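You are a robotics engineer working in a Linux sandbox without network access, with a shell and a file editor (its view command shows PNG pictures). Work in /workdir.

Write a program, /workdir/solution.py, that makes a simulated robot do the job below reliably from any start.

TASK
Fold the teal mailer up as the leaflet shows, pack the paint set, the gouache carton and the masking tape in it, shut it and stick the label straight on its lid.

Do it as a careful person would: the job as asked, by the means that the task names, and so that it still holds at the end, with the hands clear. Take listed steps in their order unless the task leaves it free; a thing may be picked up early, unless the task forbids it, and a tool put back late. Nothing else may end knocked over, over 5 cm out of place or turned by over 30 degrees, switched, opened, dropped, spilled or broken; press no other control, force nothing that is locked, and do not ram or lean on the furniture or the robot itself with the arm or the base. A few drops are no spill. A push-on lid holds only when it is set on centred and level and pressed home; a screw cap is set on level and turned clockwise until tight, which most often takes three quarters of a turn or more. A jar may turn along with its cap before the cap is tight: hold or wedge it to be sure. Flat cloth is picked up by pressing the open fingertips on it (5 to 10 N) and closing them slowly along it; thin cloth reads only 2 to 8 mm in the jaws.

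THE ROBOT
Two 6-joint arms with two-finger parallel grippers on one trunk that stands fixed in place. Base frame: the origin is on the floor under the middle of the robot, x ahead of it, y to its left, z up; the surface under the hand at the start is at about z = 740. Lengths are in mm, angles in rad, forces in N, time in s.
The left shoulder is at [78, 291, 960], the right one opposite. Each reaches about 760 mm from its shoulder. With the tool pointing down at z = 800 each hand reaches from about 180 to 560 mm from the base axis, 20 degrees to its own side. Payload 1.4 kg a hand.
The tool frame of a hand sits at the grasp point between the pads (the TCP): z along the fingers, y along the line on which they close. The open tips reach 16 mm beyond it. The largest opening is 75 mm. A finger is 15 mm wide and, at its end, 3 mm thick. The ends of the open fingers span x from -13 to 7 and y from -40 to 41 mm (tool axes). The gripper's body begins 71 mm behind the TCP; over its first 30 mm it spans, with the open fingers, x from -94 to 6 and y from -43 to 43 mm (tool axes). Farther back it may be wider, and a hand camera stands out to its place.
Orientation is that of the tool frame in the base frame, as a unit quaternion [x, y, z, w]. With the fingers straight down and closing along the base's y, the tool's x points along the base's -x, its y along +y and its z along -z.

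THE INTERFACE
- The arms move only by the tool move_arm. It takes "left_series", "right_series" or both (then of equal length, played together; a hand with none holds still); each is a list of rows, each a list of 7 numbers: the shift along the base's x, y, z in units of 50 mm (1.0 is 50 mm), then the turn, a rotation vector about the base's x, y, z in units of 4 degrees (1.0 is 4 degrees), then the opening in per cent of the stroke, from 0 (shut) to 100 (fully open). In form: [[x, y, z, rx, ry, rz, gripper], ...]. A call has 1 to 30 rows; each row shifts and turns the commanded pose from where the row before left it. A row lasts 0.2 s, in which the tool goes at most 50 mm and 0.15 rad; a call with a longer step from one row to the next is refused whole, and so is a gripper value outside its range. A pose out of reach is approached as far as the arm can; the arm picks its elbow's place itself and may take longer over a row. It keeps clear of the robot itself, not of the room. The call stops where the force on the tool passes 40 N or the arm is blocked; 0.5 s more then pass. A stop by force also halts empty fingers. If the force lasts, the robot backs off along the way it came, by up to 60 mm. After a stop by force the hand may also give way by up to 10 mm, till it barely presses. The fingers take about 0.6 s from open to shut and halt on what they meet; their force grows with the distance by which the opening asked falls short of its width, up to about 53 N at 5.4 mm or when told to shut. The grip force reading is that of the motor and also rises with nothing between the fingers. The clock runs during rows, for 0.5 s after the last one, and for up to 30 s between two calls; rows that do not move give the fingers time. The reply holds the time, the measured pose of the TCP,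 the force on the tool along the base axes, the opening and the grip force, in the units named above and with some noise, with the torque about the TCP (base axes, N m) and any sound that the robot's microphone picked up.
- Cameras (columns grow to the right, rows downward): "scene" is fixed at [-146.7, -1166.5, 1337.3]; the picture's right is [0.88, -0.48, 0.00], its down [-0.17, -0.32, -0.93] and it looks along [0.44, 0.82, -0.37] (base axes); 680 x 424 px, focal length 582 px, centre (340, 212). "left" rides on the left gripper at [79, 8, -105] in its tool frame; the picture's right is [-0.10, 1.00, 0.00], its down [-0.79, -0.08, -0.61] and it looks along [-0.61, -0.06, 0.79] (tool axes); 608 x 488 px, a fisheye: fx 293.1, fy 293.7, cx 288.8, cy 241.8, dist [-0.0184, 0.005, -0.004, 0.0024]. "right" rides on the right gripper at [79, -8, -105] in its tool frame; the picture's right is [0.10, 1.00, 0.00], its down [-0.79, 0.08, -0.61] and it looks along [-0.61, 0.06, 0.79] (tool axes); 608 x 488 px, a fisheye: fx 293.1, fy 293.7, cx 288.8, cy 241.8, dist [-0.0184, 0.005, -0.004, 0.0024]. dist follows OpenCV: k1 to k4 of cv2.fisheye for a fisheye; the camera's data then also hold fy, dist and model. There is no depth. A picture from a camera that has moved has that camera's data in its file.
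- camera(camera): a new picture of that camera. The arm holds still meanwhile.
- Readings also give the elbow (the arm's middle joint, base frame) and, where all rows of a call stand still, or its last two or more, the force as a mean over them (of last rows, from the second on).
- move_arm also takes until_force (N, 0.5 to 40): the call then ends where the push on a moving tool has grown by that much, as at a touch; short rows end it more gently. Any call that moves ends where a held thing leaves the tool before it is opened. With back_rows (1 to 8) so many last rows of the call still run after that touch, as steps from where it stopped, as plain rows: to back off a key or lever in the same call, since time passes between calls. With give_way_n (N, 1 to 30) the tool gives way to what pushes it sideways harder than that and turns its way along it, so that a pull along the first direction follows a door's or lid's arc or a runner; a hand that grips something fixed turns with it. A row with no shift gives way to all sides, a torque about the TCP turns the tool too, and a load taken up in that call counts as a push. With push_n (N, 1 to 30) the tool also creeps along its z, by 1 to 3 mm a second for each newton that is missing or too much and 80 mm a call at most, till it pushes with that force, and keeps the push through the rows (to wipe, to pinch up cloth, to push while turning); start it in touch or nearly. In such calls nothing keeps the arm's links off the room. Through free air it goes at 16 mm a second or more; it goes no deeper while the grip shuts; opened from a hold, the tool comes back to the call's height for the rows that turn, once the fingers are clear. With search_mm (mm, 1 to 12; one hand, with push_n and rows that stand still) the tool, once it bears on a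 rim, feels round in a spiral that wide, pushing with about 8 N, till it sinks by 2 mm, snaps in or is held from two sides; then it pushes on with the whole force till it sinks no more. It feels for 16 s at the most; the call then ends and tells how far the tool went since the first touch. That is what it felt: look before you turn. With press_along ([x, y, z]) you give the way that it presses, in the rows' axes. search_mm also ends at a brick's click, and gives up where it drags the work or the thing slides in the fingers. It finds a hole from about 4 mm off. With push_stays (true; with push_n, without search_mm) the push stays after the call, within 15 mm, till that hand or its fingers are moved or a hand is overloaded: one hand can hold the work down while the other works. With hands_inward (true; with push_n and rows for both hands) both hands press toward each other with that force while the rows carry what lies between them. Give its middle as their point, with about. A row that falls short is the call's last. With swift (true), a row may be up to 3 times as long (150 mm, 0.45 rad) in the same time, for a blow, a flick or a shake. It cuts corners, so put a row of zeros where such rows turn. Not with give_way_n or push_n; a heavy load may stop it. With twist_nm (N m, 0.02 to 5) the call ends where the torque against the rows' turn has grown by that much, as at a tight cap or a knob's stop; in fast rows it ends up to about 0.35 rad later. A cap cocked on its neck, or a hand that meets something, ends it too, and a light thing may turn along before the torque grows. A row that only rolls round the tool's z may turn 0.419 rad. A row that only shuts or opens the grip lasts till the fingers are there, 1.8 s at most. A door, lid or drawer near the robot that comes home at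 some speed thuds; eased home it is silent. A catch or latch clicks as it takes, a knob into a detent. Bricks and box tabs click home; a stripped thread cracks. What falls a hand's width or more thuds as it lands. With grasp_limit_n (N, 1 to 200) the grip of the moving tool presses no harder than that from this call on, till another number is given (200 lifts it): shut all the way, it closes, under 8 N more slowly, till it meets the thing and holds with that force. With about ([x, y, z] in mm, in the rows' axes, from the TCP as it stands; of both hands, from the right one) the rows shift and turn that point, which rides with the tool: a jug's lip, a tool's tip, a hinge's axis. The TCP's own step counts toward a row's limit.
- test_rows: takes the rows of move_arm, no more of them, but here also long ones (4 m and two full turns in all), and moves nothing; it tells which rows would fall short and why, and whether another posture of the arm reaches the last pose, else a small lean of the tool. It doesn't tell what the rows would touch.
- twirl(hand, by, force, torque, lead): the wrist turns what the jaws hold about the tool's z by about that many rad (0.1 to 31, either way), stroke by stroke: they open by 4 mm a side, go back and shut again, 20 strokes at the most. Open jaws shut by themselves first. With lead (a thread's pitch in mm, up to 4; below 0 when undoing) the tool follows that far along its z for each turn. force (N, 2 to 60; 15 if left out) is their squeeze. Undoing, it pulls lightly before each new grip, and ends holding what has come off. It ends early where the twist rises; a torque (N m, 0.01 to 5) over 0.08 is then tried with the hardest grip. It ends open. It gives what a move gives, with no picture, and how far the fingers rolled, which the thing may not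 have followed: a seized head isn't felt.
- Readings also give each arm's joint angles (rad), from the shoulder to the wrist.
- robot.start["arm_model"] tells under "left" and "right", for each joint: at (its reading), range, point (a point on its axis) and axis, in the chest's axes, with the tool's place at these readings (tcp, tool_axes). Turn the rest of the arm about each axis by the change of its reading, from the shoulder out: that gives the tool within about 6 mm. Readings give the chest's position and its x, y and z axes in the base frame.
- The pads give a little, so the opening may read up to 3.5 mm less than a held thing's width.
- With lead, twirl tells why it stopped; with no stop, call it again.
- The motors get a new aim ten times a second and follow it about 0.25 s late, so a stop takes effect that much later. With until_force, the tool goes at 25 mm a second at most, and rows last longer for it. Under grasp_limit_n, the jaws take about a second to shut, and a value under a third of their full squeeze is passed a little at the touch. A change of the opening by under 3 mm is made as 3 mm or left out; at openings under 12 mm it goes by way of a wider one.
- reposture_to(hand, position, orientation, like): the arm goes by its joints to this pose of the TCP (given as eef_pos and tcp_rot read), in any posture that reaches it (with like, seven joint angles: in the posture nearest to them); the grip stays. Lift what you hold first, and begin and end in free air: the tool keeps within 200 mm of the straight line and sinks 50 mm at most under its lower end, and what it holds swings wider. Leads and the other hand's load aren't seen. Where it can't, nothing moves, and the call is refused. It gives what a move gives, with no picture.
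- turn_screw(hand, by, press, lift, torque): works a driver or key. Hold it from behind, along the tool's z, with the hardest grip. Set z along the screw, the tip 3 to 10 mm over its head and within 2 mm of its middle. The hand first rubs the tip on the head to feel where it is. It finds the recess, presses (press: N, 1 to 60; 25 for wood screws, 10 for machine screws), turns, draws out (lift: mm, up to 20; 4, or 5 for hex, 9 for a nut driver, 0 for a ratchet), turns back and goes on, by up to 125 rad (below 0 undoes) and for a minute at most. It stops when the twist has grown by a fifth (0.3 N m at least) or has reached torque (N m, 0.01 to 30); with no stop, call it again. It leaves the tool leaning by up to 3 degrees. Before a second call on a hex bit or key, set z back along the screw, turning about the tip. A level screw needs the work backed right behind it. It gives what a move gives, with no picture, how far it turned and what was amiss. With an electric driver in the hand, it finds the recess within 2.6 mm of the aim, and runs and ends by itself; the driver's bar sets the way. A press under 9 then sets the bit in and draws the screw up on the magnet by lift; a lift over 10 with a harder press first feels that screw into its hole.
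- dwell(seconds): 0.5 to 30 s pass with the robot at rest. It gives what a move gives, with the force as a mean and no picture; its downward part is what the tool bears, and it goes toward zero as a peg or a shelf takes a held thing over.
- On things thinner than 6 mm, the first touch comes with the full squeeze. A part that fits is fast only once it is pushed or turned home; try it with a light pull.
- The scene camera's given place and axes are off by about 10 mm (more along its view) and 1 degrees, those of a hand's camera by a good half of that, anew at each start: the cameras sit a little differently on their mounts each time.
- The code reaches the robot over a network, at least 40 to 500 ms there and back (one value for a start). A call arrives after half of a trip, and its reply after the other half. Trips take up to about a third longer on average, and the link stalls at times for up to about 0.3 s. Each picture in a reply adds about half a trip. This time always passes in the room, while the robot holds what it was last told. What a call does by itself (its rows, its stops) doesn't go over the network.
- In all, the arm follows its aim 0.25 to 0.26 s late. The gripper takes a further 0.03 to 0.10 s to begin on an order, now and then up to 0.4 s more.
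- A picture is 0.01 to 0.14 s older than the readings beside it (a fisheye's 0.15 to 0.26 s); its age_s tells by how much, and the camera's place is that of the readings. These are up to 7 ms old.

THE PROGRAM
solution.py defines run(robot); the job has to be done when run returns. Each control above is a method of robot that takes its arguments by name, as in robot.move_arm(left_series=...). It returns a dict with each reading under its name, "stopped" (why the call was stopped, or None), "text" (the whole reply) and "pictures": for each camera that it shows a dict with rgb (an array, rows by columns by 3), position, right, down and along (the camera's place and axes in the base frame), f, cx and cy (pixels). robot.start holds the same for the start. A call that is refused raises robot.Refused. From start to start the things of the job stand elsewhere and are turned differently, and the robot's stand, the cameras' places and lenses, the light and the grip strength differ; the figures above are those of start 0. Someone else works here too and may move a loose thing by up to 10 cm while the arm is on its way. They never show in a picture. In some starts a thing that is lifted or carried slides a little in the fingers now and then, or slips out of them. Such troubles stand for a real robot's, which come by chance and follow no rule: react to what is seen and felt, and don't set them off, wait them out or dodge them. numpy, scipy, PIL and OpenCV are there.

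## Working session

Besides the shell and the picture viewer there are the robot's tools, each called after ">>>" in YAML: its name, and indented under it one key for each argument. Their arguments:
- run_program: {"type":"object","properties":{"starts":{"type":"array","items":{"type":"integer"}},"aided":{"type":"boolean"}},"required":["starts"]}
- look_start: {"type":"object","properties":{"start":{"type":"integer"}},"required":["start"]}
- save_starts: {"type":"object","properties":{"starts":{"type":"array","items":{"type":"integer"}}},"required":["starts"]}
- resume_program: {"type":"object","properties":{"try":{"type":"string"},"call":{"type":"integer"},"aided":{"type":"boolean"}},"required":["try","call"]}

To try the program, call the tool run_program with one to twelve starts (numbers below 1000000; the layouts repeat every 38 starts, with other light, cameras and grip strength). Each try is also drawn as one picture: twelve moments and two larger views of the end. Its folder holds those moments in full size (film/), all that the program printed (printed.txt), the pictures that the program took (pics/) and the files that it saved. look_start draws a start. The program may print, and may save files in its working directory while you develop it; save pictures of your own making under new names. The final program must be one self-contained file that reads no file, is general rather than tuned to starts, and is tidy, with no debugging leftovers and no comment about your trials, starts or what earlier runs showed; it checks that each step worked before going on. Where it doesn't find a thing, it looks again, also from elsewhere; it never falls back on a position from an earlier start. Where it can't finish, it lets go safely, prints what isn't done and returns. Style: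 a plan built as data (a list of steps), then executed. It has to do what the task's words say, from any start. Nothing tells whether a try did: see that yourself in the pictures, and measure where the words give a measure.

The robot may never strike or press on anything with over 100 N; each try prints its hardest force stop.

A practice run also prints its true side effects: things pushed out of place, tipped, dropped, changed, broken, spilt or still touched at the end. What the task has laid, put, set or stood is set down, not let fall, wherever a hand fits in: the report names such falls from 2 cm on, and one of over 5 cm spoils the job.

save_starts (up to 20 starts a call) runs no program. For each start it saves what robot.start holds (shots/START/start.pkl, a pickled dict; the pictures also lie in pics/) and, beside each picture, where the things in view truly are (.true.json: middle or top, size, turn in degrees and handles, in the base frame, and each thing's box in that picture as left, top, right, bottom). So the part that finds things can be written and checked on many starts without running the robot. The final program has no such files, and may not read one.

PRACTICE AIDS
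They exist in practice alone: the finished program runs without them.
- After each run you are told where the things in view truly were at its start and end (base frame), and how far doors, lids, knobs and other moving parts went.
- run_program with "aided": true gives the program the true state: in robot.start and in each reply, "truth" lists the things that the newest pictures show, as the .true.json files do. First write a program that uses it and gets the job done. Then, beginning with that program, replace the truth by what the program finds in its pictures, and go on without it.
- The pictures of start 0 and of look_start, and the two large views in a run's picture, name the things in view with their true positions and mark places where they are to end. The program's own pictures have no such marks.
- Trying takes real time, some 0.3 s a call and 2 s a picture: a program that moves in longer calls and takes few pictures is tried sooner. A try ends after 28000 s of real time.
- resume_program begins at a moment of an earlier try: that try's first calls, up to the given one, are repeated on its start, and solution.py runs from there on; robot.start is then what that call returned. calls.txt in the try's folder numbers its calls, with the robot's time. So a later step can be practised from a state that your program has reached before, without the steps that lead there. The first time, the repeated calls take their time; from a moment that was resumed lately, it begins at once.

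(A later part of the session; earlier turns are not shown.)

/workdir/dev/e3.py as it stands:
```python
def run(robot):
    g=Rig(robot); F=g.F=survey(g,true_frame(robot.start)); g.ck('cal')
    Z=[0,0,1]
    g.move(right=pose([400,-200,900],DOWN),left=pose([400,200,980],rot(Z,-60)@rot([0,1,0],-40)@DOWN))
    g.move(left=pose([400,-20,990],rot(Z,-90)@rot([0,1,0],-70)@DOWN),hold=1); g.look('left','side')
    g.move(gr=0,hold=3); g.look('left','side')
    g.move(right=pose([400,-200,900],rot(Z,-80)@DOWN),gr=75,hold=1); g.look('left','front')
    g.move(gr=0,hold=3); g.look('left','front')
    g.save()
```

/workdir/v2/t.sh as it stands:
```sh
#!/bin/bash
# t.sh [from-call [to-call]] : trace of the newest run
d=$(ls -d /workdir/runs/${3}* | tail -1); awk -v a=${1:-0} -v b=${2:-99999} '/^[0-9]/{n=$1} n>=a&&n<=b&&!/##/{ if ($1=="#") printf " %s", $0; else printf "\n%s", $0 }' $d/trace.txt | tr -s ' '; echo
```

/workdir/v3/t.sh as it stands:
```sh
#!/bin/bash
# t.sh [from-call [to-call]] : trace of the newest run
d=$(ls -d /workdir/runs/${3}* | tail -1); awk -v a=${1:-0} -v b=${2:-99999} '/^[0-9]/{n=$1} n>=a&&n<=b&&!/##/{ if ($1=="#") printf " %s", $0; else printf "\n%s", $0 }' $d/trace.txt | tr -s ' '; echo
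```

```bash
cd /workdir/v3; cat e3.py; cat dbg.py
```

```text
# ---------------------------------------------------------------- packing and shutting

PLACES = {'gouache carton': (0, 6), 'paint set': (-29, -11), 'masking tape': (41, -12)}


def in_tray(job, thing):
    """The frame of one of the goods within the mailer's, if it lies there."""
    frame = inv(job.mailer.frame) @ thing.frame
    return frame if (np.abs(frame[:2, 3]) < [85, 56]).all() else None


def is_packed(job, name):
    """Looks whether one of the goods lies in the tray, clear of where the wings come down."""
    thing = job.goods[name]
    job.park(job.rig.right)
    picture = job.sight(job.rig.left, 'lid', 'flap')
    if in_tray(job, thing) is None:
        return False
    if not spy(job, thing, picture):
        search(job, job.rig.left, [thing])
    frame = in_tray(job, thing)
    return frame is not None and np.abs(apply(frame, thing.points)[:, 0]).max() < 78


def pack(job, name):
    """Sets one of the goods in the tray; the carton is then pushed up to the back wall."""
    thing, (_, hand) = job.goods[name], job.hands(1)
    grip = pick(job, thing, PACKING_GRIPS)
    R, porch = aim(0, grip[0], 180), np.array([-230, -20, 110])
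    hand.work_with(TIP)
    hand.go(porch, R, 110, back=0)
    put(job, thing, job.mailer.frame @ pose([*PLACES[name], BOARD]), grip, 78, 7)
    if name == 'gouache carton':
        R = turn(X, 12) @ aim(0, 12, 180)
        hand.go(np.array([0, -24, 80]), R, back=0, grip=0)
        hand.move(([0, -24, 12], R), step=12)
        hand.move(([0, 22, 12], R), step=5, rest=2)
        hand.move(([0, -22, 14], R), ([0, -22, 90], R), step=12)
    hand.go(porch, R, back=0)


def is_shut(job):
    job.sight(job.rig.right, 'lid', 'flap')
    return job.mailer.angles['lid'] > 86


def on_lid(angle, r=None, force=0):
    """A fingertip on the lid's outer face, for the hand that comes from -x."""
    r = r or np.interp(angle, [-35, 0, 60], [101, 94, 70])
    p, n, _ = spot('lid', {'back': 90, 'lid': angle}, r, np.interp(angle, [-30, 30], [-30, -20]))
    R = turn(X, np.interp(angle, [-30, 20], [12, 0])) @ aim(0, np.interp(angle, [-30, 60], [42, 38]), 180)
    return p - n * np.interp(angle, [-35, 0, 50, 80], [13, 7, 3, 0]), R, n * force


def shut_lid(job):
    """The right hand brings the lid down while the left one tucks the flap in behind the front wall."""
    (_, hand), (_, helper), angles = job.hands(-1), job.hands(1), job.mailer.angles
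    first, R = angles['lid'], turn(X, 35) @ aim(0, 30, 180)

    def tucking(lid, flap, r):
        p, n, _ = spot('flap', {'back': 90, 'lid': lid, 'flap': flap}, r, 10)
        return {hand: on_lid(lid, 70, 1), helper: (p - 3 * n, R, n)}

    job.stand_by(helper.arm)
    p, axes, _ = on_lid(first)
    hand.go(p + 14 * Y, axes, 200, back=70, grip=0)
    helper.go(np.array([10, -72, 42]), R, 110, grip=0)
    helper.move(([10, -62, 42], R), step=5, rest=1)
    hand.move(*[on_lid(angle, force=1) for angle in np.linspace(first, max(first, 40), 7)], step=12)
    together([{hand: on_lid(angle, 70, 1)} for angle in (48, 56)])
    hand.wait(2)
    helper.move(([10, -80, 46], R), ([10, -80, 100], R), step=10)
    together([tucking(*stop) for stop in ((58, min(angles['flap'], 90), 30), (60, 106, 30), (65, 110, 29), (70, 108, 26), (75, 104, 20))])
    helper.move((helper.goal()[0] + [0, -25, 8], R))
    helper.withdraw(50)
    for force, seconds in (3, 0.4), (7, 0.4), (12, 4):
        hand.move(on_lid(90, 80, force), step=4, rest=round(seconds * 5))
    hand.move(*[on_lid(angle, 80) for angle in (90, 80, 65, 50)], step=6)
    hand.withdraw(60)
    job.stand_by(helper.arm)
    angles.update(lid=90, flap=92)


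# ---------------------------------------------------------------- the label

LID_TOP = 58.5


def on_tab(bend, slant, side):
    """The pinch on one corner of the label's free end, bent up by an angle; also the way along that corner."""
    along = turn(X, -bend) @ Y
    z = bearing(90 + slant)
    x = side * np.cross(Z, z)
    return np.array([side * 26, -11, 0]) - 12 * along, turn(X, -bend) @ np.c_[x, np.cross(z, x), z], along


def best_pinch(job):
    """The bend, the slant and the corner (1 right, -1 left) that suit the right arm at the feeder and at the lid."""
    def merit(bend, slant, side):
        poses = []
        for frame, angle, twist in (job.label.frame, bend, 12), (shifted(job.mailer.frame, Z * LID_TOP), 33, 0):
            p, R, along = on_tab(angle, slant, side)
            hand = Hand(job.rig, job.rig.right, Place(frame))
            poses += [hand.pose(p - along * back, turn(along, -side * twist) @ R) for back in (0, 30)]
        room = min(*map(off_trunk, poses), 15)
        return min(job.rig.right.leeway(*poses), 0.25) + room / 200 - bend / 250 - abs(slant - 30) / 800 + side / 15

    options = [(bend, slant, 1) for bend in (28, 36, 44) for slant in (0, 10, 20, 35, 45)] + [(36, -20, -1), (36, -8, -1)]
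    return max(options, key=lambda option: merit(*option))


def peel_label(job):
    """Pinches one corner of the label and twists it till the label comes off; gives the slant and the corner."""
    rig, arm, label = job.rig, job.rig.right, job.label
    arm.grip = 0
    rig.cross(arm, pose(label.frame[:3, 3] + [35, -55, 105], aim(0, 0, 180)), 200)
    if not spy(job, label, rig.look(arm)):
        search(job, arm, [label])
    (bend, slant, side), hand = best_pinch(job), Hand(rig, arm, Place(label.frame))
    p, R, along = on_tab(bend, slant, side)
    hand.go(p - along * 35, turn(along, -side * 9) @ R, 110, back=0, grip=44)
    for twist in 9, 13, 17, 21:
        twisted = turn(along, -side * twist) @ R
        hand.move((p, twisted), step=8, rest=2)
        hand.move((p, twisted), grip=0, rest=6, grasp_limit_n=200)
        before = hand.tip()[2]
        hand.move((p, twisted, 3 * Z), rest=2)
        if hand.tip()[2] > before + 7:
            hand.move((p + 60 * Z, R), step=8, rest=1)
            return slant, side
        hand.move((p, twisted), rest=1)
        hand.move((p, twisted), grip=20, rest=3)
    raise Trouble('the label does not come off')


def is_labelled(job):
    """Looks whether the label is on the lid."""
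    picture = job.sight(job.rig.left)
    frame = find_thing(picture, job.label, LID_TOP, lambda x, y: norm(job.mailer.frame[:2, 3] - [x, y]) < 50)
    return frame is not None


def label_error(job, slope):
    """The level motion that would set the label, which slopes up from its far edge, straight on the middle of the lid."""
    picture = job.rig.look(job.rig.left)
    job.mailer.locate(picture, ())
    wanted = shifted(job.mailer.frame, Z * LID_TOP) @ about(33 * Y, turn(X, -slope))
    fits = [fit_outline(picture, hull, job.label.points, wanted, (4, 10, 2, 4, 3, 15)) for hull in patches(picture, 'white')]
    frame, misfit = min(fits + [(wanted, 3)], key=lambda fit: fit[1] + 9 * (not agree(fit[0], wanted, 30, 30)))
    if misfit >= 3:
        return np.eye(4)
    return on_table(*wanted[:2, 3], yaw_of(wanted)) @ inv(on_table(*frame[:2, 3], yaw_of(frame)))


def stick_label(job):
    """The right hand lays the label on the lid and sets it straight; the left one holds the lid, looks and presses the label on."""
    rig, (_, helper), bend, low = job.rig, job.hands(1), 33, 13
    slant, side = peel_label(job)
    job.sight(rig.left, 'lid')
    lid = Place(shifted(job.mailer.frame, Z * LID_TOP))
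    hand, upright = Hand(rig, rig.right, lid), aim(0, 35, 180)
    pinch, R, _ = on_tab(0, slant, side)[0], *on_tab(bend, slant, side)[1:]

    def at(slope, up=0):
        return pinch + [0, 56 * (1 - cos(slope)), 56 * sin(slope) + up], R

    def press(x, y):
        helper.move(([x, y, 74], upright), step=15)
        helper.move(([x, y, 60], upright, -Z), ([x, y, 60], upright, -6 * Z), step=4, rest=2)

    def lift():
        p, _ = helper.goal()
        helper.move((p, upright), (p + 16 * Z, upright), step=8)

    hand.go(*at(bend, 25), 140, back=0)
    helper.go(np.array([-62, 0, 78]), upright, 150, back=0, grip=OPEN)
    press(-62, 0)
    hand.move(at(bend, 12), at(bend, 6), at(22, 4), at(low, 2), step=3, rest=1)
    for _ in range(4):
        error = label_error(job, low)
        if agree(error @ lid.frame, lid.frame, 3, 1.2):
            break
        lid.frame = error @ lid.frame
        hand.move(at(low + 6, 4), at(low, 2), step=3, rest=1)
    for x, y in (-24 * side, 18), (0, 22):
        lift()
        helper.push(ZERO, grip=0, rest=3)
        press(x, y)
    p, _ = hand.goal()
    hand.move((p + 2 * Z, R), grip=10, rest=4)
    hand.move((p + 2 * Z - 48 * R[:, 2], R), step=4)
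    hand.withdraw(30)
    job.park(hand.arm)
    for x, y in (26, 20), (26, -20), (0, 0), (-26, -20), (-26, 20):
        lift()
        press(x, y)
    lift()


# ---------------------------------------------------------------- the plan

Step = namedtuple('Step', 'words done act args tries', defaults=((), 3))

PLAN = [
    Step('calibrate the arms', lambda job: job.calibrated, calibrate, tries=2),
    Step('look round', lambda job: job.room is not None, look_round, tries=2),
    Step('set the goods out of the way', lambda job: not in_the_way(job), set_aside, tries=7),
    Step('lay the blank sideways', lambda job: is_at(job, 'sideways'), carry_blank, tries=8),
    Step('raise the front wall', front_stands, raise_front),
    Step('raise the back wall', back_stands, raise_back),
    Step('turn the mailer to face the robot', lambda job: is_at(job, 'facing'), turn_to_face),
    Step('fold the right ears in', ears_in, fold_ears, [1]),
    Step('fold the left ears in', ears_in, fold_ears, [-1]),
    Step('raise and roll the right wall', wall_rolled, roll_wall, [1]),
    Step('click the right wall home', lambda job, side: job.rig.clicks > 0, latch_wall, [1]),
    Step('raise and roll the left wall', wall_rolled, roll_wall, [-1]),
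    Step('click the left wall home', lambda job, side: job.rig.clicks > 0, latch_wall, [-1]),
    Step('bring the tray to the middle', lambda job: is_at(job, 'closing'), move_tray),
    Step('fold the right wing', wing_in, fold_wing, [1]),
    Step('fold the left wing', wing_in, fold_wing, [-1]),
    Step('fold the tuck flap', flap_folded, fold_flap),
    *[Step(f'pack the {name}', is_packed, pack, [name], 5) for name in PLACES],
    Step('shut the lid', is_shut, shut_lid, tries=4),
    Step('stick the label on', is_labelled, stick_label, tries=2),
]


def carry_out(job, step):
    """Acts till a step is seen to be done, or its tries are used up."""
    for tries_left in range(step.tries, -1, -1):
        try:
            if step.done(job, *step.args):
                return True
            if tries_left:
                step.act(job, *step.args)
        except (Trouble, job.rig.robot.Refused) as trouble:
            print(f'{step.words}: {trouble}')
            job.let_go()
    return False


def run(robot):
    job = Job(robot)
    for k, step in enumerate(PLAN):
        if not carry_out(job, step):
            print('Not done:', '; '.join(step.words for step in PLAN[k:]))
            break
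    job.let_go()

# ================================================================ development harness
import sys,types,pickle,glob,traceback,os,time
np.set_printoptions(precision=1,suppress=True,linewidth=200)
NAMES={'front wall':'front','back wall':'back','lid':'lid','tuck flap':'flap'}
for s_,n_ in {1:'right',-1:'left'}.items():
    for k_,v_ in {'front ear':'front ear','back ear':'back ear','lid wing':'wing','outer wall':'outer','wall top':'top','inner wall':'inner'}.items(): NAMES[n_+' '+k_]=(v_,s_)
def short(n): return n[:2] if isinstance(n,str) else ''.join(w[0] for w in n[0].split()).upper()+('r' if n[1]>0 else 'l')
HAND_BALLS=np.array([[-4,0,0,10],[-14,0,-22,22],[-25,0,-48,32],[-62,0,-58,24],[-18,20,-85,26],[-18,-20,-85,26],[-70,20,-85,26],[-70,-20,-85,26],[-44,0,-125,32],[-44,0,-166,36],[75,0,-115,22],[45,0,-125,12],[15,0,-125,12]],float)
GUARD=np.array([[0,-3,-4,7,8],[0,-86,-5,-57,11],[0,-2,28,-58,9],[0,-2,-28,-58,9],[0,-38,-6,-132,19],[0,-89,35,-71,7],[0,-85,-38,-86,8],[0,-43,0,-162,34],[0,91,0,-118,7],[0,48,0,-117,7],
  [1,34,-3,-13,29],[2,-1,9,-1,49],[2,-9,-42,71,23],[2,-17,-39,12,26],[1,-30,2,-4,31],[3,-3,7,-10,47],[3,-4,8,22,44],[3,-2,-32,65,32],[3,0,-27,107,37],[3,-12,-30,142,38],[3,-24,-32,178,39],[3,0,0,224,46],[3,-11,3,266,56],[3,-41,-45,212,49]],float)
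def _axes(z,x):
    z=unit(z); x=unit(x-z*(x@z)); return np.c_[x,np.cross(z,x),z]
def gap(A,B): return (norm(A[:,None,:3]-B[None,:,:3],axis=2)-A[:,None,3]-B[None,:,3]).min()
def guard(a,q):
    T,P,A=a.nominal(q); F=np.array([T,pose(P[4],_axes(A[5],A[4])),pose(P[3],_axes(A[4],A[3])),pose(P[3],_axes(P[2]-P[3],A[3]))])[GUARD[:,0].astype(int)]
    return np.c_[np.einsum('kij,kj->ki',F[:,:3,:3],GUARD[:,1:4])+F[:,:3,3],GUARD[:,4]]
def balls(a,q,real=True):
    T=a.actual(q)[0] if real else a.nominal(q)[0]
    return np.c_[apply(T,HAND_BALLS[:,:3]),HAND_BALLS[:,3]]
def hand_points(w):
    P=[]
    for z,x0,t in zip(*[np.interp(np.linspace(15,-57,19),[-57,-40,-20,0,15],v) for v in ([-57,-40,-20,0,15],[-100,-58,-39,-20,-8],[22,16,9,5,3])]):
        for x in np.linspace(x0,5,max(3,int((5-x0)/8))):
            for s in (1,-1): P+=[(x,s*w/2,z),(x,s*(w/2+t),z)]
    P+=[(x,y,z) for x in np.linspace(-94,6,9) for y in np.linspace(-43,43,7) for z in (-63,-90)]
    P+=[(-44+30*math.cos(a),30*math.sin(a),z) for a in np.arange(8)*math.pi/4 for z in (-110,-140,-170,-195)]
    P+=[(x,y,z) for x in (62,88) for y in (-22,0,22) for z in (-98,-130)]
    return np.array(P,float)
from scipy.spatial import cKDTree
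import functools
@functools.lru_cache(None)
def cloud(w):
    P=list(hand_points(w))+[(x,y,z) for x in np.linspace(-94,6,11) for y in np.linspace(-43,43,10) for z in (-63,-76,-89,-102) if z in (-63,-102) or x in (-94,6) or abs(y)==43]
    P+=[(x,y,-122) for x in range(0,70,10) for y in (-10,10)]+[(x,y,z) for x in (62,75,88) for y in (-22,-11,0,11,22) for z in (-98,-114,-130)]
    P+=[(-44+33*cos(a),33*sin(a),z) for a in range(0,360,24) for z in range(-110,-200,-12)]
    P=np.array(P,float); return P,cKDTree(P)
def apart(A,wa,B,wb):
    return cloud(5*round(wa/5))[1].query(apply(inv(A)@B,cloud(5*round(wb/5))[0]),distance_upper_bound=60)[0].min().clip(0,60)-3
def panel_gap(P,angles,name):
    L=apply(inv(panel_pose(name,angles)),P); a=np.array(PANELS[name][3],float); d=np.roll(a,-1,0)-a; r=L[:,None,:2]-a
    t=np.clip((r*d).sum(2)/(d*d).sum(1),0,1); e=norm(r-t[...,None]*d,axis=2).min(1)
    cross=((r[...,1]<0)!=(r[...,1]<d[:,1]))&(r[...,0]<d[:,0]*r[...,1]/(d[:,1]+1e-9)); e[cross.sum(1)%2==1]=0
    return np.hypot(e,np.maximum(np.abs(L[:,2]-1.5)-1.5,0))
def clear(T,w,angles,skip=25,below=12):
    H=hand_points(w); P=apply(T,H[H[:,2]<15-skip])
    d={short(n):panel_gap(P,angles,n).min() for n in PANELS}; d['table']=P[:,2].min()
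    return {n:round(v) for n,v in sorted(d.items(),key=lambda t:t[1])[:3] if v<below}
class Spy:
    def __init__(s,robot):
        s.robot=robot; s.start=robot.start; s.calls=0; s.A={}; s.F=None; s.things={}; s.shown={}; s.t=0; s.see(robot.start); s.file=open('trace.txt','w'); s.warn={}; s.pics=[]; s.sounds=[]
    def see(s,r):
        s.t=r.get('time',s.t)
        if 'left_joint angles' in r: s.last=r; s.moved=s.calls
        for t in r.get('truth') or []:
            n=t['name'].replace('teal mailer ',''); s.things[n]=t
            if n in NAMES and 'now' in t: s.A[NAMES[n]]=t['now']
            if n=='teal mailer': s.F=t
    def state(s,full=False):
        d={short(n):round(v) for n,v in s.A.items()}
        if s.F: d['@']=(*[round(c) for c in s.F['centre']],round(s.F['yaw']),round(s.F.get('tilt',0)))
        o=' '.join(f'{k}={v}'.replace(' ','') for k,v in d.items() if (v if full else v!=s.shown.get(k,0))); s.shown=d; return o
    def log(s,*a): print(*a,file=s.file,flush=True)
    def __getattr__(s,name):
        if name=='Refused': return s.robot.Refused
        def call(**kw):
            r=getattr(s.robot,name)(**kw); s.calls+=1; s.see(r); return r
        return call
SPY=None; JOB=None
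def note(*a): SPY.log('   #',*a)
def say(*a): print(*a); SPY.log('   ##',*a)
_row=Arm.row; _send=Rig.send; _look=Rig.look
def row(a,T,push,grip):
    r=_row(a,T,push,grip); a.__dict__.setdefault('_rows',[]).append((a.target,a.target+a.bend,grip)); return r
def send(g,rows,options):
    n=max(map(len,rows.values())); Q=[a.__dict__.pop('_rows',None) or [(a.target,a.target+a.bend,a.grip)]*n for a in g.arms]; w=[]
    gs=min(apart(*[v for a,q in zip(g.arms,Q) for v in (a.actual(q[i][0])[0],q[i][2])]) for i in range(n)); gc=min(gap(*(guard(a,q[i][1]) for a,q in zip(g.arms,Q))) for i in range(n))
    if gs<10 or gc<10: w.append(f'GAP{gs:.0f}/{gc:.0f}')
    for a,q in zip(g.arms,Q):
        if a.name+'_series' not in rows: continue
        qc=np.array([x[1] for x in q]); lim=np.minimum(qc-a.limits[0],a.limits[1]-qc).min(0)
        if lim.min()<.02: w.append(f'{a.name[0]}JOINT{lim.argmin()}')
        B=np.concatenate([balls(a,x,False) for x in qc])
        if 'DRY' in globals() and JOB.mailer.frame is not None:
            Fi=inv(JOB.mailer.frame); A=JOB.mailer.angles; hits={}
            for i,x in enumerate(q):
                T=Fi@a.actual(x[0])[0]
                for k,v in clear(T,x[2],A,0 if TRAVEL else 35,12 if TRAVEL else 3).items(): hits[k]=min(hits.get(k,(99,)),(v,i))
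                G=guard(a,x[0])[10:]; P=apply(Fi,G[:,:3]); v=min([(panel_gap(P,A,k)-G[:,3]).min() for k in PANELS]+[(P[:,2]-G[:,3]).min()])
                if v<10: hits['arm']=min(hits.get('arm',(99,)),(round(v),i))
            if hits: w.append(a.name[0]+'HIT '+' '.join(f'{k}:{v}@{i}' for k,(v,i) in hits.items()))
        if ((B[:,0]-B[:,3]<165)&(B[:,2]-B[:,3]<860)).any(): w.append(a.name[0]+'BODY')
    try:
        r=_send(g,rows,options)
        if r: w.append(f'HALT{r}')
        return r
    except Trouble as e: w.append('STOP '+str(e)); raise
    finally:
        F=JOB.mailer.frame if JOB.mailer.frame is not None else np.eye(4); o=[]
        for a in g.arms:
            if a.name+'_series' not in rows: continue
            T=inv(F)@a.now(); p=apply(T,a.point); e=p-apply(inv(F)@a.goal(),a.point); f=F[:3,:3].T@a.push
            i=lambda v:','.join(f'{x:.0f}' for x in v)
            o.append(f'{a.name[0].upper()} {i(p)} e{i(e)}'+(f' f{i(f)}' if norm(f) else '')+f' w{a.width:.0f}')
            c=clear(T,a.width,SPY.A or JOB.mailer.angles,below=4)
            if c: o.append('!'+','.join(c))
        if 'label' in SPY.things and JOB.mailer.angles['lid']>80: w.append(result().split('label=')[-1].split(' ')[0])
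        snd=[l for l in SPY.last['text'].split('\n') if 'sound' in l.lower() or 'heard' in l.lower()]
        SPY.log(SPY.calls,*o,'|',SPY.state(),*w,*snd)
        if w: SPY.warn[SPY.calls]=w
def look(g,a):
    p=_look(g,a); SPY.pics.append(dict(call=SPY.calls,arm=a.name,data=dict(p.__dict__,rgb=cv2.imencode('.jpg',p.rgb[...,::-1],[cv2.IMWRITE_JPEG_QUALITY,97,cv2.IMWRITE_JPEG_SAMPLING_FACTOR,cv2.IMWRITE_JPEG_SAMPLING_FACTOR_444])[1]),gauge=getattr(JOB,'gauge',None),A=dict(SPY.A),F=SPY.F,frame=JOB.mailer.frame,angles=dict(JOB.mailer.angles),things=dict(SPY.things),tools={b.name:(b.now(),b.width) for b in g.arms})); return p
TRAVEL=False; _travel=Rig.travel
def travel(g,*a,**k):
    global TRAVEL
    TRAVEL=True
    try: _travel(g,*a,**k)
    finally: TRAVEL=False
Rig.travel=travel
Arm.row=row; Rig.send=send; Rig.look=look
_m=types.ModuleType('sol'); sys.modules['sol']=_m
for _k,_v in list(globals().items()):
    if isinstance(_v,type) and _v.__module__==Arm.__module__ and _v is not Arm: setattr(_m,_k,_v); _v.__module__='sol'
_m.Arm=Arm; Arm.__module__='sol'
def ck(name):
    r=JOB.rig.robot; JOB.rig.robot=None
    pickle.dump((JOB,SPY.moved,SPY.A,SPY.F,SPY.things),open(f'ck_{name}.pkl','wb')); JOB.rig.robot=r
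    print(name,SPY.moved,stamp(SPY.last),file=open('cks.txt','a'))
def stamp(r): return '_'.join(f'{v:.2f}' for v in [*r['left_joint angles'],*r['right_joint angles'],r['time']])
def begin(robot):
    """A fresh job, or the checkpoint of an earlier try that matches the readings."""
    global SPY,JOB
    SPY=Spy(robot); k=0
    if robot.start['time']>1:
        now=np.array(stamp(robot.start).split('_'),float); best=[]
        for f in sorted(glob.glob('/workdir/runs/*/cks.txt'))[-60:]:
            for l in open(f):
                n,c,s=l.split(); d=np.array(s.split('_'),float)-now; best.append((abs(d[:-1]).sum()+abs(d[-1])/100,f,n))
        d,f,n=min(best,key=lambda b:(b[0],-float(b[2]))); k=int(n.split('.')[0]); print('resume',f.split('/')[-2],n,round(d,2))
        JOB,SPY.calls,SPY.A,SPY.F,SPY.things=pickle.load(open(f.replace('cks.txt',f'ck_{n}.pkl'),'rb')); JOB.rig.robot=SPY; SPY.state(); SPY.moved=SPY.calls
    else: JOB=Job(SPY)
    if 'DRY' in globals(): robot.bind(JOB)
    return k
def tframe(t): return on_table(*t['centre'][:2],t['yaw'])
def true_frame(): return getattr(JOB,'gauge',np.eye(4))@tframe(SPY.F)
def off(A,B,period=360):
    E=inv(B)@A; return f'{E[0,3]:.0f},{E[1,3]:.0f},{(yaw_of(E)+period/2)%period-period/2:.0f}'
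_locate=Mailer.locate; _spy=spy
def locate(m,picture,free):
    t=time.process_time(); ok=_locate(m,picture,free)
    if SPY.F: SPY.log('   # SEE' if ok else '   # BLIND',off(m.frame,true_frame()),*[f'{short(n)}={m.angles[n]:.0f}/{SPY.A.get(n,0):.0f}' for n in PANELS if abs(m.angles[n]-SPY.A.get(n,0))>(3 if n in free else 12)],*[f't{time.process_time()-t:.1f}']*(time.process_time()-t>1))
    else: SPY.log('   # SEE' if ok else '   # BLIND',off(m.frame,on_table(0,0,0)),*[f'{short(n)}={m.angles[n]:.0f}' for n in free])
    return ok
def spy(job,thing,picture):
    ok=_spy(job,thing,picture)
    if ok: SPY.log('   # SPY',thing.name[:5],off(thing.frame,getattr(JOB,'gauge',np.eye(4))@tframe(SPY.things[thing.name]) if thing.name in SPY.things else on_table(0,0,0),1 if thing.round else 180))
    return ok
Mailer.locate=locate
_le=label_error
def label_error(job,slope):
    E=_le(job,slope); SPY.log('   # LAB',off(inv(E)@job.mailer.frame,job.mailer.frame),'true',result().split('label=')[-1].split(' ')[0]); return E
def result():
    if not SPY.F: return ''
    F=tframe(SPY.F)
    return ' '.join(f"{n[:5]}={off(tframe(t),F,180)},z{t['centre'][2]-740:.0f},t{t.get('tilt',0):.0f}" for n,t in SPY.things.items() if n in ('label',*JOB.goods))
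STOP=99; GIVE_UP=99
def experiment(robot):
    first=begin(robot); line=[]; fails=0
    for k,step in list(enumerate(PLAN))[first:STOP]:
        n=[0,0]
        def act(*a):
            n[0]+=1; SPY.log('   # ACT',k,step.act.__name__,*step.args); step.act(*a)
            if k==0 and SPY.F: JOB.gauge=JOB.mailer.frame@inv(tframe(SPY.F))
        def done(*a):
            ck(f'{k}.{n[1]}'); n[1]+=1; return step.done(*a)
        c=SPY.moved; SPY.log(f'   # STEP{k}',step.words,SPY.state(True))
        try: ok=carry_out(JOB,step._replace(act=act,done=done,tries=min(step.tries,GIVE_UP) if k>3 else step.tries))
        finally: print(f'{k}@{c}'+(f'x{n[0]}' if n[0]!=1 else ''),end=' ')
        if not ok: say('FAILED',step.words); return
    ck(f'{k+1}.0')
    if STOP>=len(PLAN): JOB.let_go()
def run(robot):
    try: experiment(robot)
    except Trouble as e: say('TROUBLE',e)
    except Exception as e: SPY.log(traceback.format_exc()); say('CRASH',repr(e)[:100])
    finally:
        if SPY:
            say('END',SPY.calls,f't{SPY.t:.0f}',SPY.state(True),result()); pickle.dump(SPY.pics,open('pics.pkl','wb'))
```

```bash
cd /workdir/v3; cat ../runs/138_start11/printed.txt | cut -c1-600; cat ../runs/138_start11/cks.txt | tail -8; ./t.sh 376 420 138_start11 | cut -c1-260
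```

```text
0@0 1@41 2@54x2 3@78x2 4@100 raise the back wall: the finger does not get under the flap
5@134x2 6@186 7@199 8@218 9@237 10@283x0 11@283 12@315x0 13@315 14@327 15@353 fold the tuck flap: a move was cut short: out of reach
the left hand is not free: a move was cut short: out of reach
fold the tuck flap: the mailer is not to be made out
16@379x2 FAILED fold the tuck flap
END 418 t914 Il=102 Tl=4 Ol=56 FEl=88 BEl=89 FEr=90 Wl=95 fr=89 ba=89 Or=90 li=-32 BEr=90 Tr=81 Wr=95 Ir=99 fl=42 @=(360,15,741,-86,0) paint=-351,185,66,z10,t0 gouac=-360,64,70,z11,t0 maski=-485,115,67,z9,t0 label=327,90,1,z75,t0
13.1 325 -0.08_0.17_0.00_1.75_1.05_1.22_-0.07_0.64_0.32_0.00_2.08_0.36_1.77_0.46_742.90
14.0 327 0.17_0.12_0.00_1.83_0.95_1.26_0.19_0.16_0.13_0.00_1.82_0.96_1.25_0.20_746.60
14.1 353 0.18_0.07_0.00_1.89_0.94_1.27_0.20_0.17_0.09_0.00_1.87_0.96_1.25_0.21_791.50
15.0 353 0.18_0.07_0.00_1.89_0.94_1.27_0.20_0.17_0.09_0.00_1.87_0.96_1.25_0.21_791.50
15.1 379 0.18_0.07_0.00_1.87_0.94_1.27_0.20_0.17_0.10_0.00_1.86_0.96_1.26_0.21_837.20
16.0 379 0.18_0.07_0.00_1.87_0.94_1.27_0.20_0.17_0.10_0.00_1.86_0.96_1.26_0.21_837.20
16.1 395 0.81_0.35_0.00_2.27_0.14_2.00_0.86_-0.11_-0.04_0.00_1.97_1.23_1.57_-0.12_866.60
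16.2 416 -0.11_-0.07_0.00_1.98_1.22_1.59_-0.13_-0.10_-0.05_0.00_1.96_1.24_1.58_-0.11_911.40

376 R 32,73,181 e2,5,-2 w2 !fl | li=-12 fl=11 @=(377,1,742,-82,0)
377 R 31,73,183 e1,4,-0 w40 !fl | li=-16 fl=5 @=(378,1,741,-83,0)
378 R 56,69,238 e1,-0,0 w40 | @=(374,-1,741,-84,0)
379 R 180,-51,202 e1,-1,0 w0 | # SEE 1,2,-0 fl=1/5 # STEP16 fold the tuck flap Il=98 Tl=82 Ol=90 FEl=90 BEl=90 FEr=90 Wl=96 fr=89 ba=91 Or=90 li=-16 BEr=90 Tr=81 Wr=96 Ir=99 fl=5 @=(374,-1,741,-84,0) # SEE 0,0,-1 fl=-0/5 # ACT 16 fold_flap
382 R 50,88,223 e-1,-0,-2 w60 | 
383 R 29,88,179 e-1,0,-1 w60 | 
384 R 30,88,181 e-0,0,1 w2 !fl | fl=14 @=(380,1,741,-85,0)
385 R 30,68,185 e0,-3,2 w2 !fl | li=-12 fl=10 @=(384,1,742,-82,1) # SEE 1,0,-0 fl=5/10
387 L -92,-59,84 e-1,-0,1 w38 | fr=90
388 L -91,-33,39 e-1,0,-1 w38 | fr=89 @=(385,1,742,-83,1)
389 L -91,-32,40 e-1,1,-0 w9 !Tl,Il,Ol | @=(385,0,742,-82,0)
390 L -92,-33,38 e0,0,0 w9 !Tl,Il,Ol | lBODY STOP a move was cut short: out of reach
391 L -91,-34,38 e0,0,0 w9 !Tl,Il,Ol | STOP a move was cut short: out of reach
392 R 30,74,185 e0,-3,2 w2 !fl | 
393 R 29,77,184 e-1,-0,1 w27 !fl | li=-16 fl=5
394 R 55,75,229 e2,-2,-4 w27 | 
395 R 310,-158,205 e-1,-1,-0 w27 | 
396 R 178,-50,201 e-2,1,-0 w0 | # SEE -3,-2,-0 fl=-0/5 # ACT 16 fold_flap
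398 R 51,86,220 e-0,-2,-5 w60 | 
399 R 31,87,177 e1,-1,-4 w60 | 
400 R 30,82,174 e-0,-6,-6 w2 !fl | li=-15 fl=12
401 R 27,70,177 e-3,-2,-6 w2 !fl | li=-11 fl=9
402 L -188,-32,176 e-1,-32,-25 w18 | Il=141 Tl=9 li=-20 fl=48 @=(328,101,852,-101,31) # BLIND 84,77,19 li=-8/-17 fl=8/49 Tl=82/6 Il=98/143 t3.7
405 L -177,-52,259 e14,-22,-12 w17 | Il=145 Tl=2 li=-58 fl=92 @=(301,90,932,-102,35) # BLIND 68,105,20 li=-8/-58 fl=8/92 Tl=82/2 Il=98/145 t3.5
407 L -218,-0,255 e45,-32,4 w18 | Il=154 Tl=-18 li=-53 fl=81 @=(324,141,928,-116,36) # BLIND 97,122,34 li=-8/-53 fl=8/81 Tl=82/-18 Il=98/154 t3.6
409 L -218,-0,255 e45,-32,4 w18 | li=-52 fl=80 @=(323,141,928,-117,36)
410 L -260,21,246 e3,-11,-6 w44 | BEl=89 Wl=95 ba=90 li=-34 Wr=95 fl=27 @=(374,17,765,-82,10)
411 L -260,21,246 e3,-11,-6 w44 | 
412 L -343,-70,206 e-0,1,1 w44 | @=(374,16,765,-82,10)
413 R 21,79,199 e-9,7,16 w2 | 
414 R 25,70,186 e-5,-2,3 w27 | ba=89 li=-32 fl=42 @=(360,15,741,-86,0)
415 R 51,70,231 e-2,-2,-2 w27 | 
416 R 308,-164,206 e-2,-1,1 w27 | Il=102 Tl=4 Ol=56 FEl=88
417 R 178,-48,201 e-1,3,-1 w0 | # SEE -5,9,0 li=-28/-32 fl=38/42 Ol=89/56 Tl=82/4 t2.3
```

```bash
cd /workdir/runs/138_start11; ls; sed -n '388,393p' calls.txt | cut -c1-700; cd /workdir/v3; ./t.sh 366 380 138_start13 | cut -c1-200 | tail -12; ./t.sh 426 440 138_start25 | cut -c1-200 | tail -12
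```

```text
calls.txt
ck_0.0.pkl
ck_0.1.pkl
ck_1.0.pkl
ck_1.1.pkl
ck_10.0.pkl
ck_11.0.pkl
ck_11.1.pkl
ck_12.0.pkl
ck_13.0.pkl
ck_13.1.pkl
ck_14.0.pkl
ck_14.1.pkl
ck_15.0.pkl
ck_15.1.pkl
ck_16.0.pkl
ck_16.1.pkl
ck_16.2.pkl
ck_2.0.pkl
ck_2.1.pkl
ck_2.2.pkl
ck_3.0.pkl
ck_3.1.pkl
ck_3.2.pkl
ck_4.0.pkl
ck_4.1.pkl
ck_5.0.pkl
ck_5.1.pkl
ck_5.2.pkl
ck_6.0.pkl
ck_6.1.pkl
ck_7.0.pkl
ck_7.1.pkl
ck_8.0.pkl
ck_8.1.pkl
ck_9.0.pkl
ck_9.1.pkl
cks.txt
film
film.png
pics
pics.pkl
printed.txt
solution.py
trace.txt
388 853.4 s move_arm
389 855.4 s move_arm
390 857.2 s move_arm
391 858.1 s move_arm
392 858.9 s move_arm
393 860.6 s move_arm
366 R 179,-51,201 e-0,1,-0 w0 | # SEE 3,5,2 li=-10/-15 fl=-4/6 Wl=92/96 # STEP16 fold the tuck flap Or=90 FEr=90 Tr=83 fr=89 Ir=96 BEr=90 ba=91 FEl=90 Ol=90 Wr=96 Il=97 Tl=83 BEl=90 Wl=96 li=-15 fl=6 
369 R 50,85,225 e-1,-2,-1 w60 | 
370 R 29,85,178 e-1,-1,-2 w60 | 
371 R 29,84,177 e-1,-3,-3 w2 !fl | li=-14 fl=13 @=(381,0,742,-84,0)
372 R 29,70,184 e-1,-1,1 w2 !fl | li=-13 fl=9 @=(388,1,745,-82,3) # SEE 3,2,1 li=-6/-13 fl=-5/9
374 L -91,-60,82 e-1,-2,-1 w38 | fr=90 @=(389,1,744,-82,3)
375 L -89,-32,42 e1,1,2 w38 | li=-12 fl=8 @=(391,-1,744,-82,2)
376 L -90,-33,41 e0,-0,1 w9 !Tl | fr=89 Tl=84 li=-11 @=(391,-2,744,-82,2)
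377 L -90,-34,40 e0,0,0 w9 !Tl,Il,Ol | lBODY STOP a move was cut short: out of reach
378 L -91,-34,40 e0,0,0 w9 !Tl,Il,Ol | STOP a move was cut short: out of reach
379 R 32,70,183 e0,-1,0 w2 !fl | 
380 R 31,71,185 e-1,-0,2 w27 !fl | li=-15 fl=6
426 R 180,-50,201 e-1,-0,-0 w0 | # SEE -0,0,0 fl=-3/1 # STEP16 fold the tuck flap fr=89 FEl=90 Wl=94 Ol=90 Tl=80 ba=91 Il=99 BEl=90 FEr=90 fl=1 li=-9 Wr=94 BEr=90 Or=90 Tr=82 Ir=98 @=(384,4,741,-83,0)
429 R 52,71,225 e1,-3,-3 w60 | 
430 R 29,74,185 e-1,-0,3 w60 | 
431 R 29,72,185 e-1,-1,2 w2 !fl | fl=8 @=(387,6,741,-84,0)
432 R 29,69,186 e-1,-3,3 w2 !fl | fl=6 li=-7 @=(392,6,742,-83,0) # SEE 0,-0,1 fl=1/6
434 L -89,-61,84 e1,-2,1 w38 | fr=90 @=(392,6,741,-83,0)
435 L -84,-39,66 e6,-6,26 w38 | fr=91 fl=3 li=-4 @=(399,5,741,-82,0)
436 L -84,-33,58 e6,0,18 w8 | fr=90 Tl=84 Il=96 @=(401,3,742,-82,0)
437 L -86,-35,54 e0,0,0 w8 | @=(401,3,742,-83,0) lBODY STOP a move was cut short: out of reach
438 L -86,-35,54 e0,0,0 w8 | STOP a move was cut short: out of reach
439 R 31,70,186 e1,-1,3 w2 !fl | 
440 R 31,71,185 e1,0,2 w27 | fl=2 li=-9 @=(401,3,741,-83,0)
```

```bash
cd /workdir/v3; cat c1.py | head -120; cat d2.py
```

```text
"""Folds a roll-end mailer, packs it, shuts it and labels it.

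Lengths are in mm, forces in N, joint angles in rad and all other angles in degrees.
The mailer's frame has its origin under the middle of the base, x to the right and y to the back wall.
"""
import math
import re
from collections import namedtuple

import cv2
import numpy as np
from numpy.linalg import inv, norm
from scipy import ndimage
from scipy.optimize import least_squares
from scipy.spatial.transform import Rotation

TABLE = 740.0
X, Y, Z = np.eye(3)
ZERO = np.zeros(3)


class Trouble(Exception):
    """Something did not go as it should."""


# ---------------------------------------------------------------- geometry

def unit(v):
    return np.asarray(v, float) / norm(v)


def capped(v, most):
    return v * most / max(norm(v), most)


def sin(degrees):
    return math.sin(math.radians(degrees))


def cos(degrees):
    return math.cos(math.radians(degrees))


def bearing(degrees):
    return np.array([cos(degrees), sin(degrees), 0.0])


def wrap(degrees):
    return (degrees + 180) % 360 - 180


def heading(d):
    return math.degrees(math.atan2(d[1], d[0]))


def from_rotvec(v):
    return cv2.Rodrigues(np.array(v, float))[0]


def to_rotvec(R):
    return cv2.Rodrigues(np.ascontiguousarray(R))[0].ravel()


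def turn(axis, degrees):
    return from_rotvec(unit(axis) * math.radians(degrees))


def pose(p, R=np.eye(3)):
    T = np.eye(4)
    T[:3, :3], T[:3, 3] = R, p
    return T


def about(p, R):
    """The turn R about the point p."""
    return pose(p - R @ p, R)


def on_table(x, y, yaw):
    return pose([x, y, TABLE], turn(Z, yaw))


def yaw_of(T):
    return heading(T[:3, 0])


def apply(T, points):
    return np.asarray(points, float) @ T[:3, :3].T + T[:3, 3]


def shifted(T, d):
    return pose(T[:3, 3] + d, T[:3, :3])


def nudged(T, x):
    """T moved along its own axes by x[:3] and turned about them by x[3:6] degrees."""
    return T @ pose(x[:3], from_rotvec(np.radians(x[3:6])))


def difference(A, B):
    """The shift and the rotation vector that take B to A."""
    return A[:3, 3] - B[:3, 3], to_rotvec(A[:3, :3] @ B[:3, :3].T)


def agree(A, B, mm, degrees):
    d, w = difference(A, B)
    return norm(d) < mm and norm(w) < math.radians(degrees)


def blend(A, B, t):
    d, w = difference(B, A)
    return pose(A[:3, 3] + d * t, from_rotvec(w * t) @ A[:3, :3])


def aim(toward, tilt, camera):
    """Tool axes: fingers down with the hand camera on one bearing, then tilted to point toward another."""
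    x = bearing(camera)
    return turn(np.cross(bearing(toward), Z), tilt) @ np.c_[x, np.cross(-Z, x), -Z]




# ---------------------------------------------------------------- room on the table

CELL = 10
FLOOR_PLAN = np.stack([*np.mgrid[100:860:CELL, -700:800:CELL], np.full((76, 150), TABLE)], -1)
FEEDER = block(120, 142, 0) + [0, 38, 0]        # with the label that stands out from it, in the label's frame
LABEL_HEIGHT = 75.0


def cells_of(points):
    return (points - FLOOR_PLAN[0, 0])[..., :2] / CELL


def covered_by(*shapes):
    """The cells of the floor plan that lie in the convex hull of one of these sets of points."""
    cells = np.zeros(FLOOR_PLAN.shape[:2], np.uint8)
    for points in shapes:
        cv2.fillConvexPoly(cells, cv2.convexHull(np.int32(cells_of(points)[:, ::-1] + 0.5)), 1)
    return cells > 0


class Clearance:
    """Tells how far points lie from some cells of the floor plan; below zero inside them."""

    def __init__(self, taken):
        self.field = CELL * (ndimage.distance_transform_edt(~taken) - ndimage.distance_transform_edt(taken) + taken - 0.5)

    def __call__(self, points):
        return ndimage.map_coordinates(self.field, np.moveaxis(cells_of(points), -1, 0), order=1, mode='nearest')


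class Room:
    """The table top: where its near edge runs, and how far a point is from what has to stay as it stands."""

    def __init__(self, pictures, loose, feeder):
        wood = np.zeros(FLOOR_PLAN.shape[:2], bool)
        for picture in pictures:
            mask, uv = np.float32(COLOURS['table'](*tints(picture))), np.float32(picture.project(FLOOR_PLAN))
            wood |= cv2.remap(cv2.blur(mask, (3, 3)), uv[..., 0], uv[..., 1], cv2.INTER_LINEAR) > 0.7
        top = np.uint8(ndimage.binary_opening(wood, np.ones((3, 3))) | covered_by(*loose))
        groups, _ = ndimage.label(cv2.morphologyEx(top, cv2.MORPH_CLOSE, np.ones((5, 5))))
        top = groups == np.bincount(groups[groups > 0]).argmax()
        self.edge = FLOOR_PLAN[0, 0, 0] + CELL * np.median((top & wood).argmax(0)[(top & wood).any(0)])
        self.clear = Clearance(~top & (FLOOR_PLAN[..., 0] > self.edge + 35) | covered_by(feeder))

    def station(self, yaw, wish, xs, ys, envelope):
        """The frame, near a wished place, in which the points of an envelope are clear."""
        places = np.array([(x, y, TABLE) for x in range(*xs, 5) for y in range(*ys, 5)])
        crowding = np.maximum(12 - self.clear(places[:, None] + envelope @ turn(Z, yaw).T), 0)
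        cost = norm(places[:, :2] - wish, axis=1) + 5 * crowding.max(1) + crowding.sum(1) / 2
        return on_table(*places[cost.argmin(), :2], yaw)


def area(x0, x1, y0, y1):
    """Points that fill a rectangle."""
    xs, ys = (np.linspace(a, b, int(b - a) // 25 + 2) for a, b in ((x0, x1), (y0, y1)))
    return np.array([(x, y, 0) for x in xs for y in ys])


# The mailer's stations: its yaw, the wished place, the reach of the arms in x and y, and the room it and the hands need.
SIDEWAYS = (0, (390, -20), (370, 430), (-70, 45), np.r_[RIM[::4], area(-100, 70, -200, -110)])
FACING = (-90, (400, 30), (370, 430), (-20, 150), np.r_[area(-200, 305, -90, 90), area(-127, 127, 0, 165)])
CLOSING = (-82, (390, 0), (375, 405), (-20, 40), area(-130, 160, -110, 150))

# Nooks in the blank's outline in which a fingertip can stand: the place, and the way out.
NOOKS = {'front': ((147, -62, 0), (0.8, -0.6, 0)), 'back': ((147, 62, 0), (0.8, 0.6, 0)),
         'wing': ((106, 116, 0), (1, 0.3, 0)), 'flap': ((84, 220, 0), (0.7, 0.7, 0))}
PAIRS = np.array([(np.array([NOOKS['front'], NOOKS[name]]) * [[[side, 1, 1]], [[-side, 1, 1]]])[::order]
                  for name in ('back', 'wing', 'flap') for side in SIDES for order in SIDES])


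def shoulder(arm):
    """The foot of the axis that the arm swings about."""
    return np.r_[arm.points[0, :2], TABLE]


def off_trunk(T):
    """How far a hand's camera, body and wrist stay from the slab that juts out from the robot's trunk."""
    points = apply(T, [[88, 0, -100], [88, 0, -130], [-94, 43, -65], [-94, -43, -65], [-44, 0, -200]])
    return np.maximum(points[:, 0] - 185, points[:, 2] - 875).min()


def standing(arm, p):
    """The tool pose with the shut fingertips standing at p, leaning only as far as the reach demands."""
    d = p - shoulder(arm)
    tilt = np.clip((norm(d[:2]) - 400) / 4.5, 0, 42)
    R = aim(heading(d), tilt, heading(-d) - 30 * arm.side)
    return pose(p + Z * 7 * sin(tilt) - R @ TIP, R)


def route(arms, room, goods, start, end):
    """The next stretch of the blank's way to a frame: a pair of nooks (left hand, right hand) and frames to pass."""
    steps = np.array([15, 20, 20])
    grid = np.stack(np.mgrid[0:24, -6:10, -13:11], -1) * steps + [yaw_of(end), *end[:2, 3]]
    frames = np.array([on_table(x, y, yaw) for yaw, x, y in grid.reshape(-1, 3)])

    def places(points):
        return np.einsum('fij,...j->...fi', frames[:, :3, :3], points) + frames[:, :3, 3]

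    def short(value, least):
        return np.maximum(least - value, 0)

    outline = places(RIM[RIM_CUT][::3])
    lack = short(np.minimum(room.clear(outline), goods(outline)).min(0), 25) + short(places(Y * 46)[:, 0], room.edge + 70)
    tips = places(PAIRS[:, :, 0] + 8 * PAIRS[:, :, 1])
    lack = lack + short(tips[:, 0, :, 1] - tips[:, 1, :, 1], 180) / 2
    for arm, tip in zip(arms, np.moveaxis(tips, 1, 0)):
        r = norm(tip - shoulder(arm), axis=-1)
        bulk = tip + (tip - shoulder(arm)) @ turn(Z, 30 * arm.side) * (np.interp(r, [400, 560], [55, 10]) / r)[..., None]
        lack += short(r, 240) + short(520, r) + short(tip[..., 0], max(290, room.edge + 15))
        lack += short(room.clear(bulk), 60) + short(goods(tip), 35)
    cost = (1 + (lack / 6) ** 2).reshape(len(PAIRS), *grid.shape[:3])

    lengths = norm(np.stack(np.mgrid[0:1, -1:2, -1:2, -1:2], -1) * [0, 1.5, 1, 1], axis=-1)
    value = np.where((grid == grid[0, 6, 13]).all(-1), cost, 1e9)
    for _ in range(45):
        value = np.minimum(value, cost + ndimage.grey_erosion(value, structure=-lengths, mode='wrap'))
        value = np.minimum(value, cost + value.min(0) + 15)
        value[:, :, [0, -1]] = value[..., [0, -1]] = 1e9

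    offsets = (grid - [yaw_of(start), *start[:2, 3]])
    offsets[..., 0] = wrap(offsets[..., 0])
    node = np.array(np.unravel_index(norm(offsets[:, 1:-1, 1:-1] / steps, axis=-1).argmin(), grid[:, 1:-1, 1:-1].shape[:3])) + [0, 1, 1]
    pair, way = value[(slice(None), *node)].argmin(), []
    for _ in range(60):
        near = (node + np.argwhere(lengths[0] >= 0) - 1) % grid.shape[:3]
        onward = value[(pair, *near.T)] + np.where(lengths > 0, lengths, 1e9).ravel()
        if onward.min() > value[(pair, *node)] - cost[(pair, *node)] + 1e-3:
            break
        node = near[onward.argmin()]
        way.append(frames[np.ravel_multi_index(node, grid.shape[:3])])
    return PAIRS[pair], way[::-2][::-1] or [end]
```

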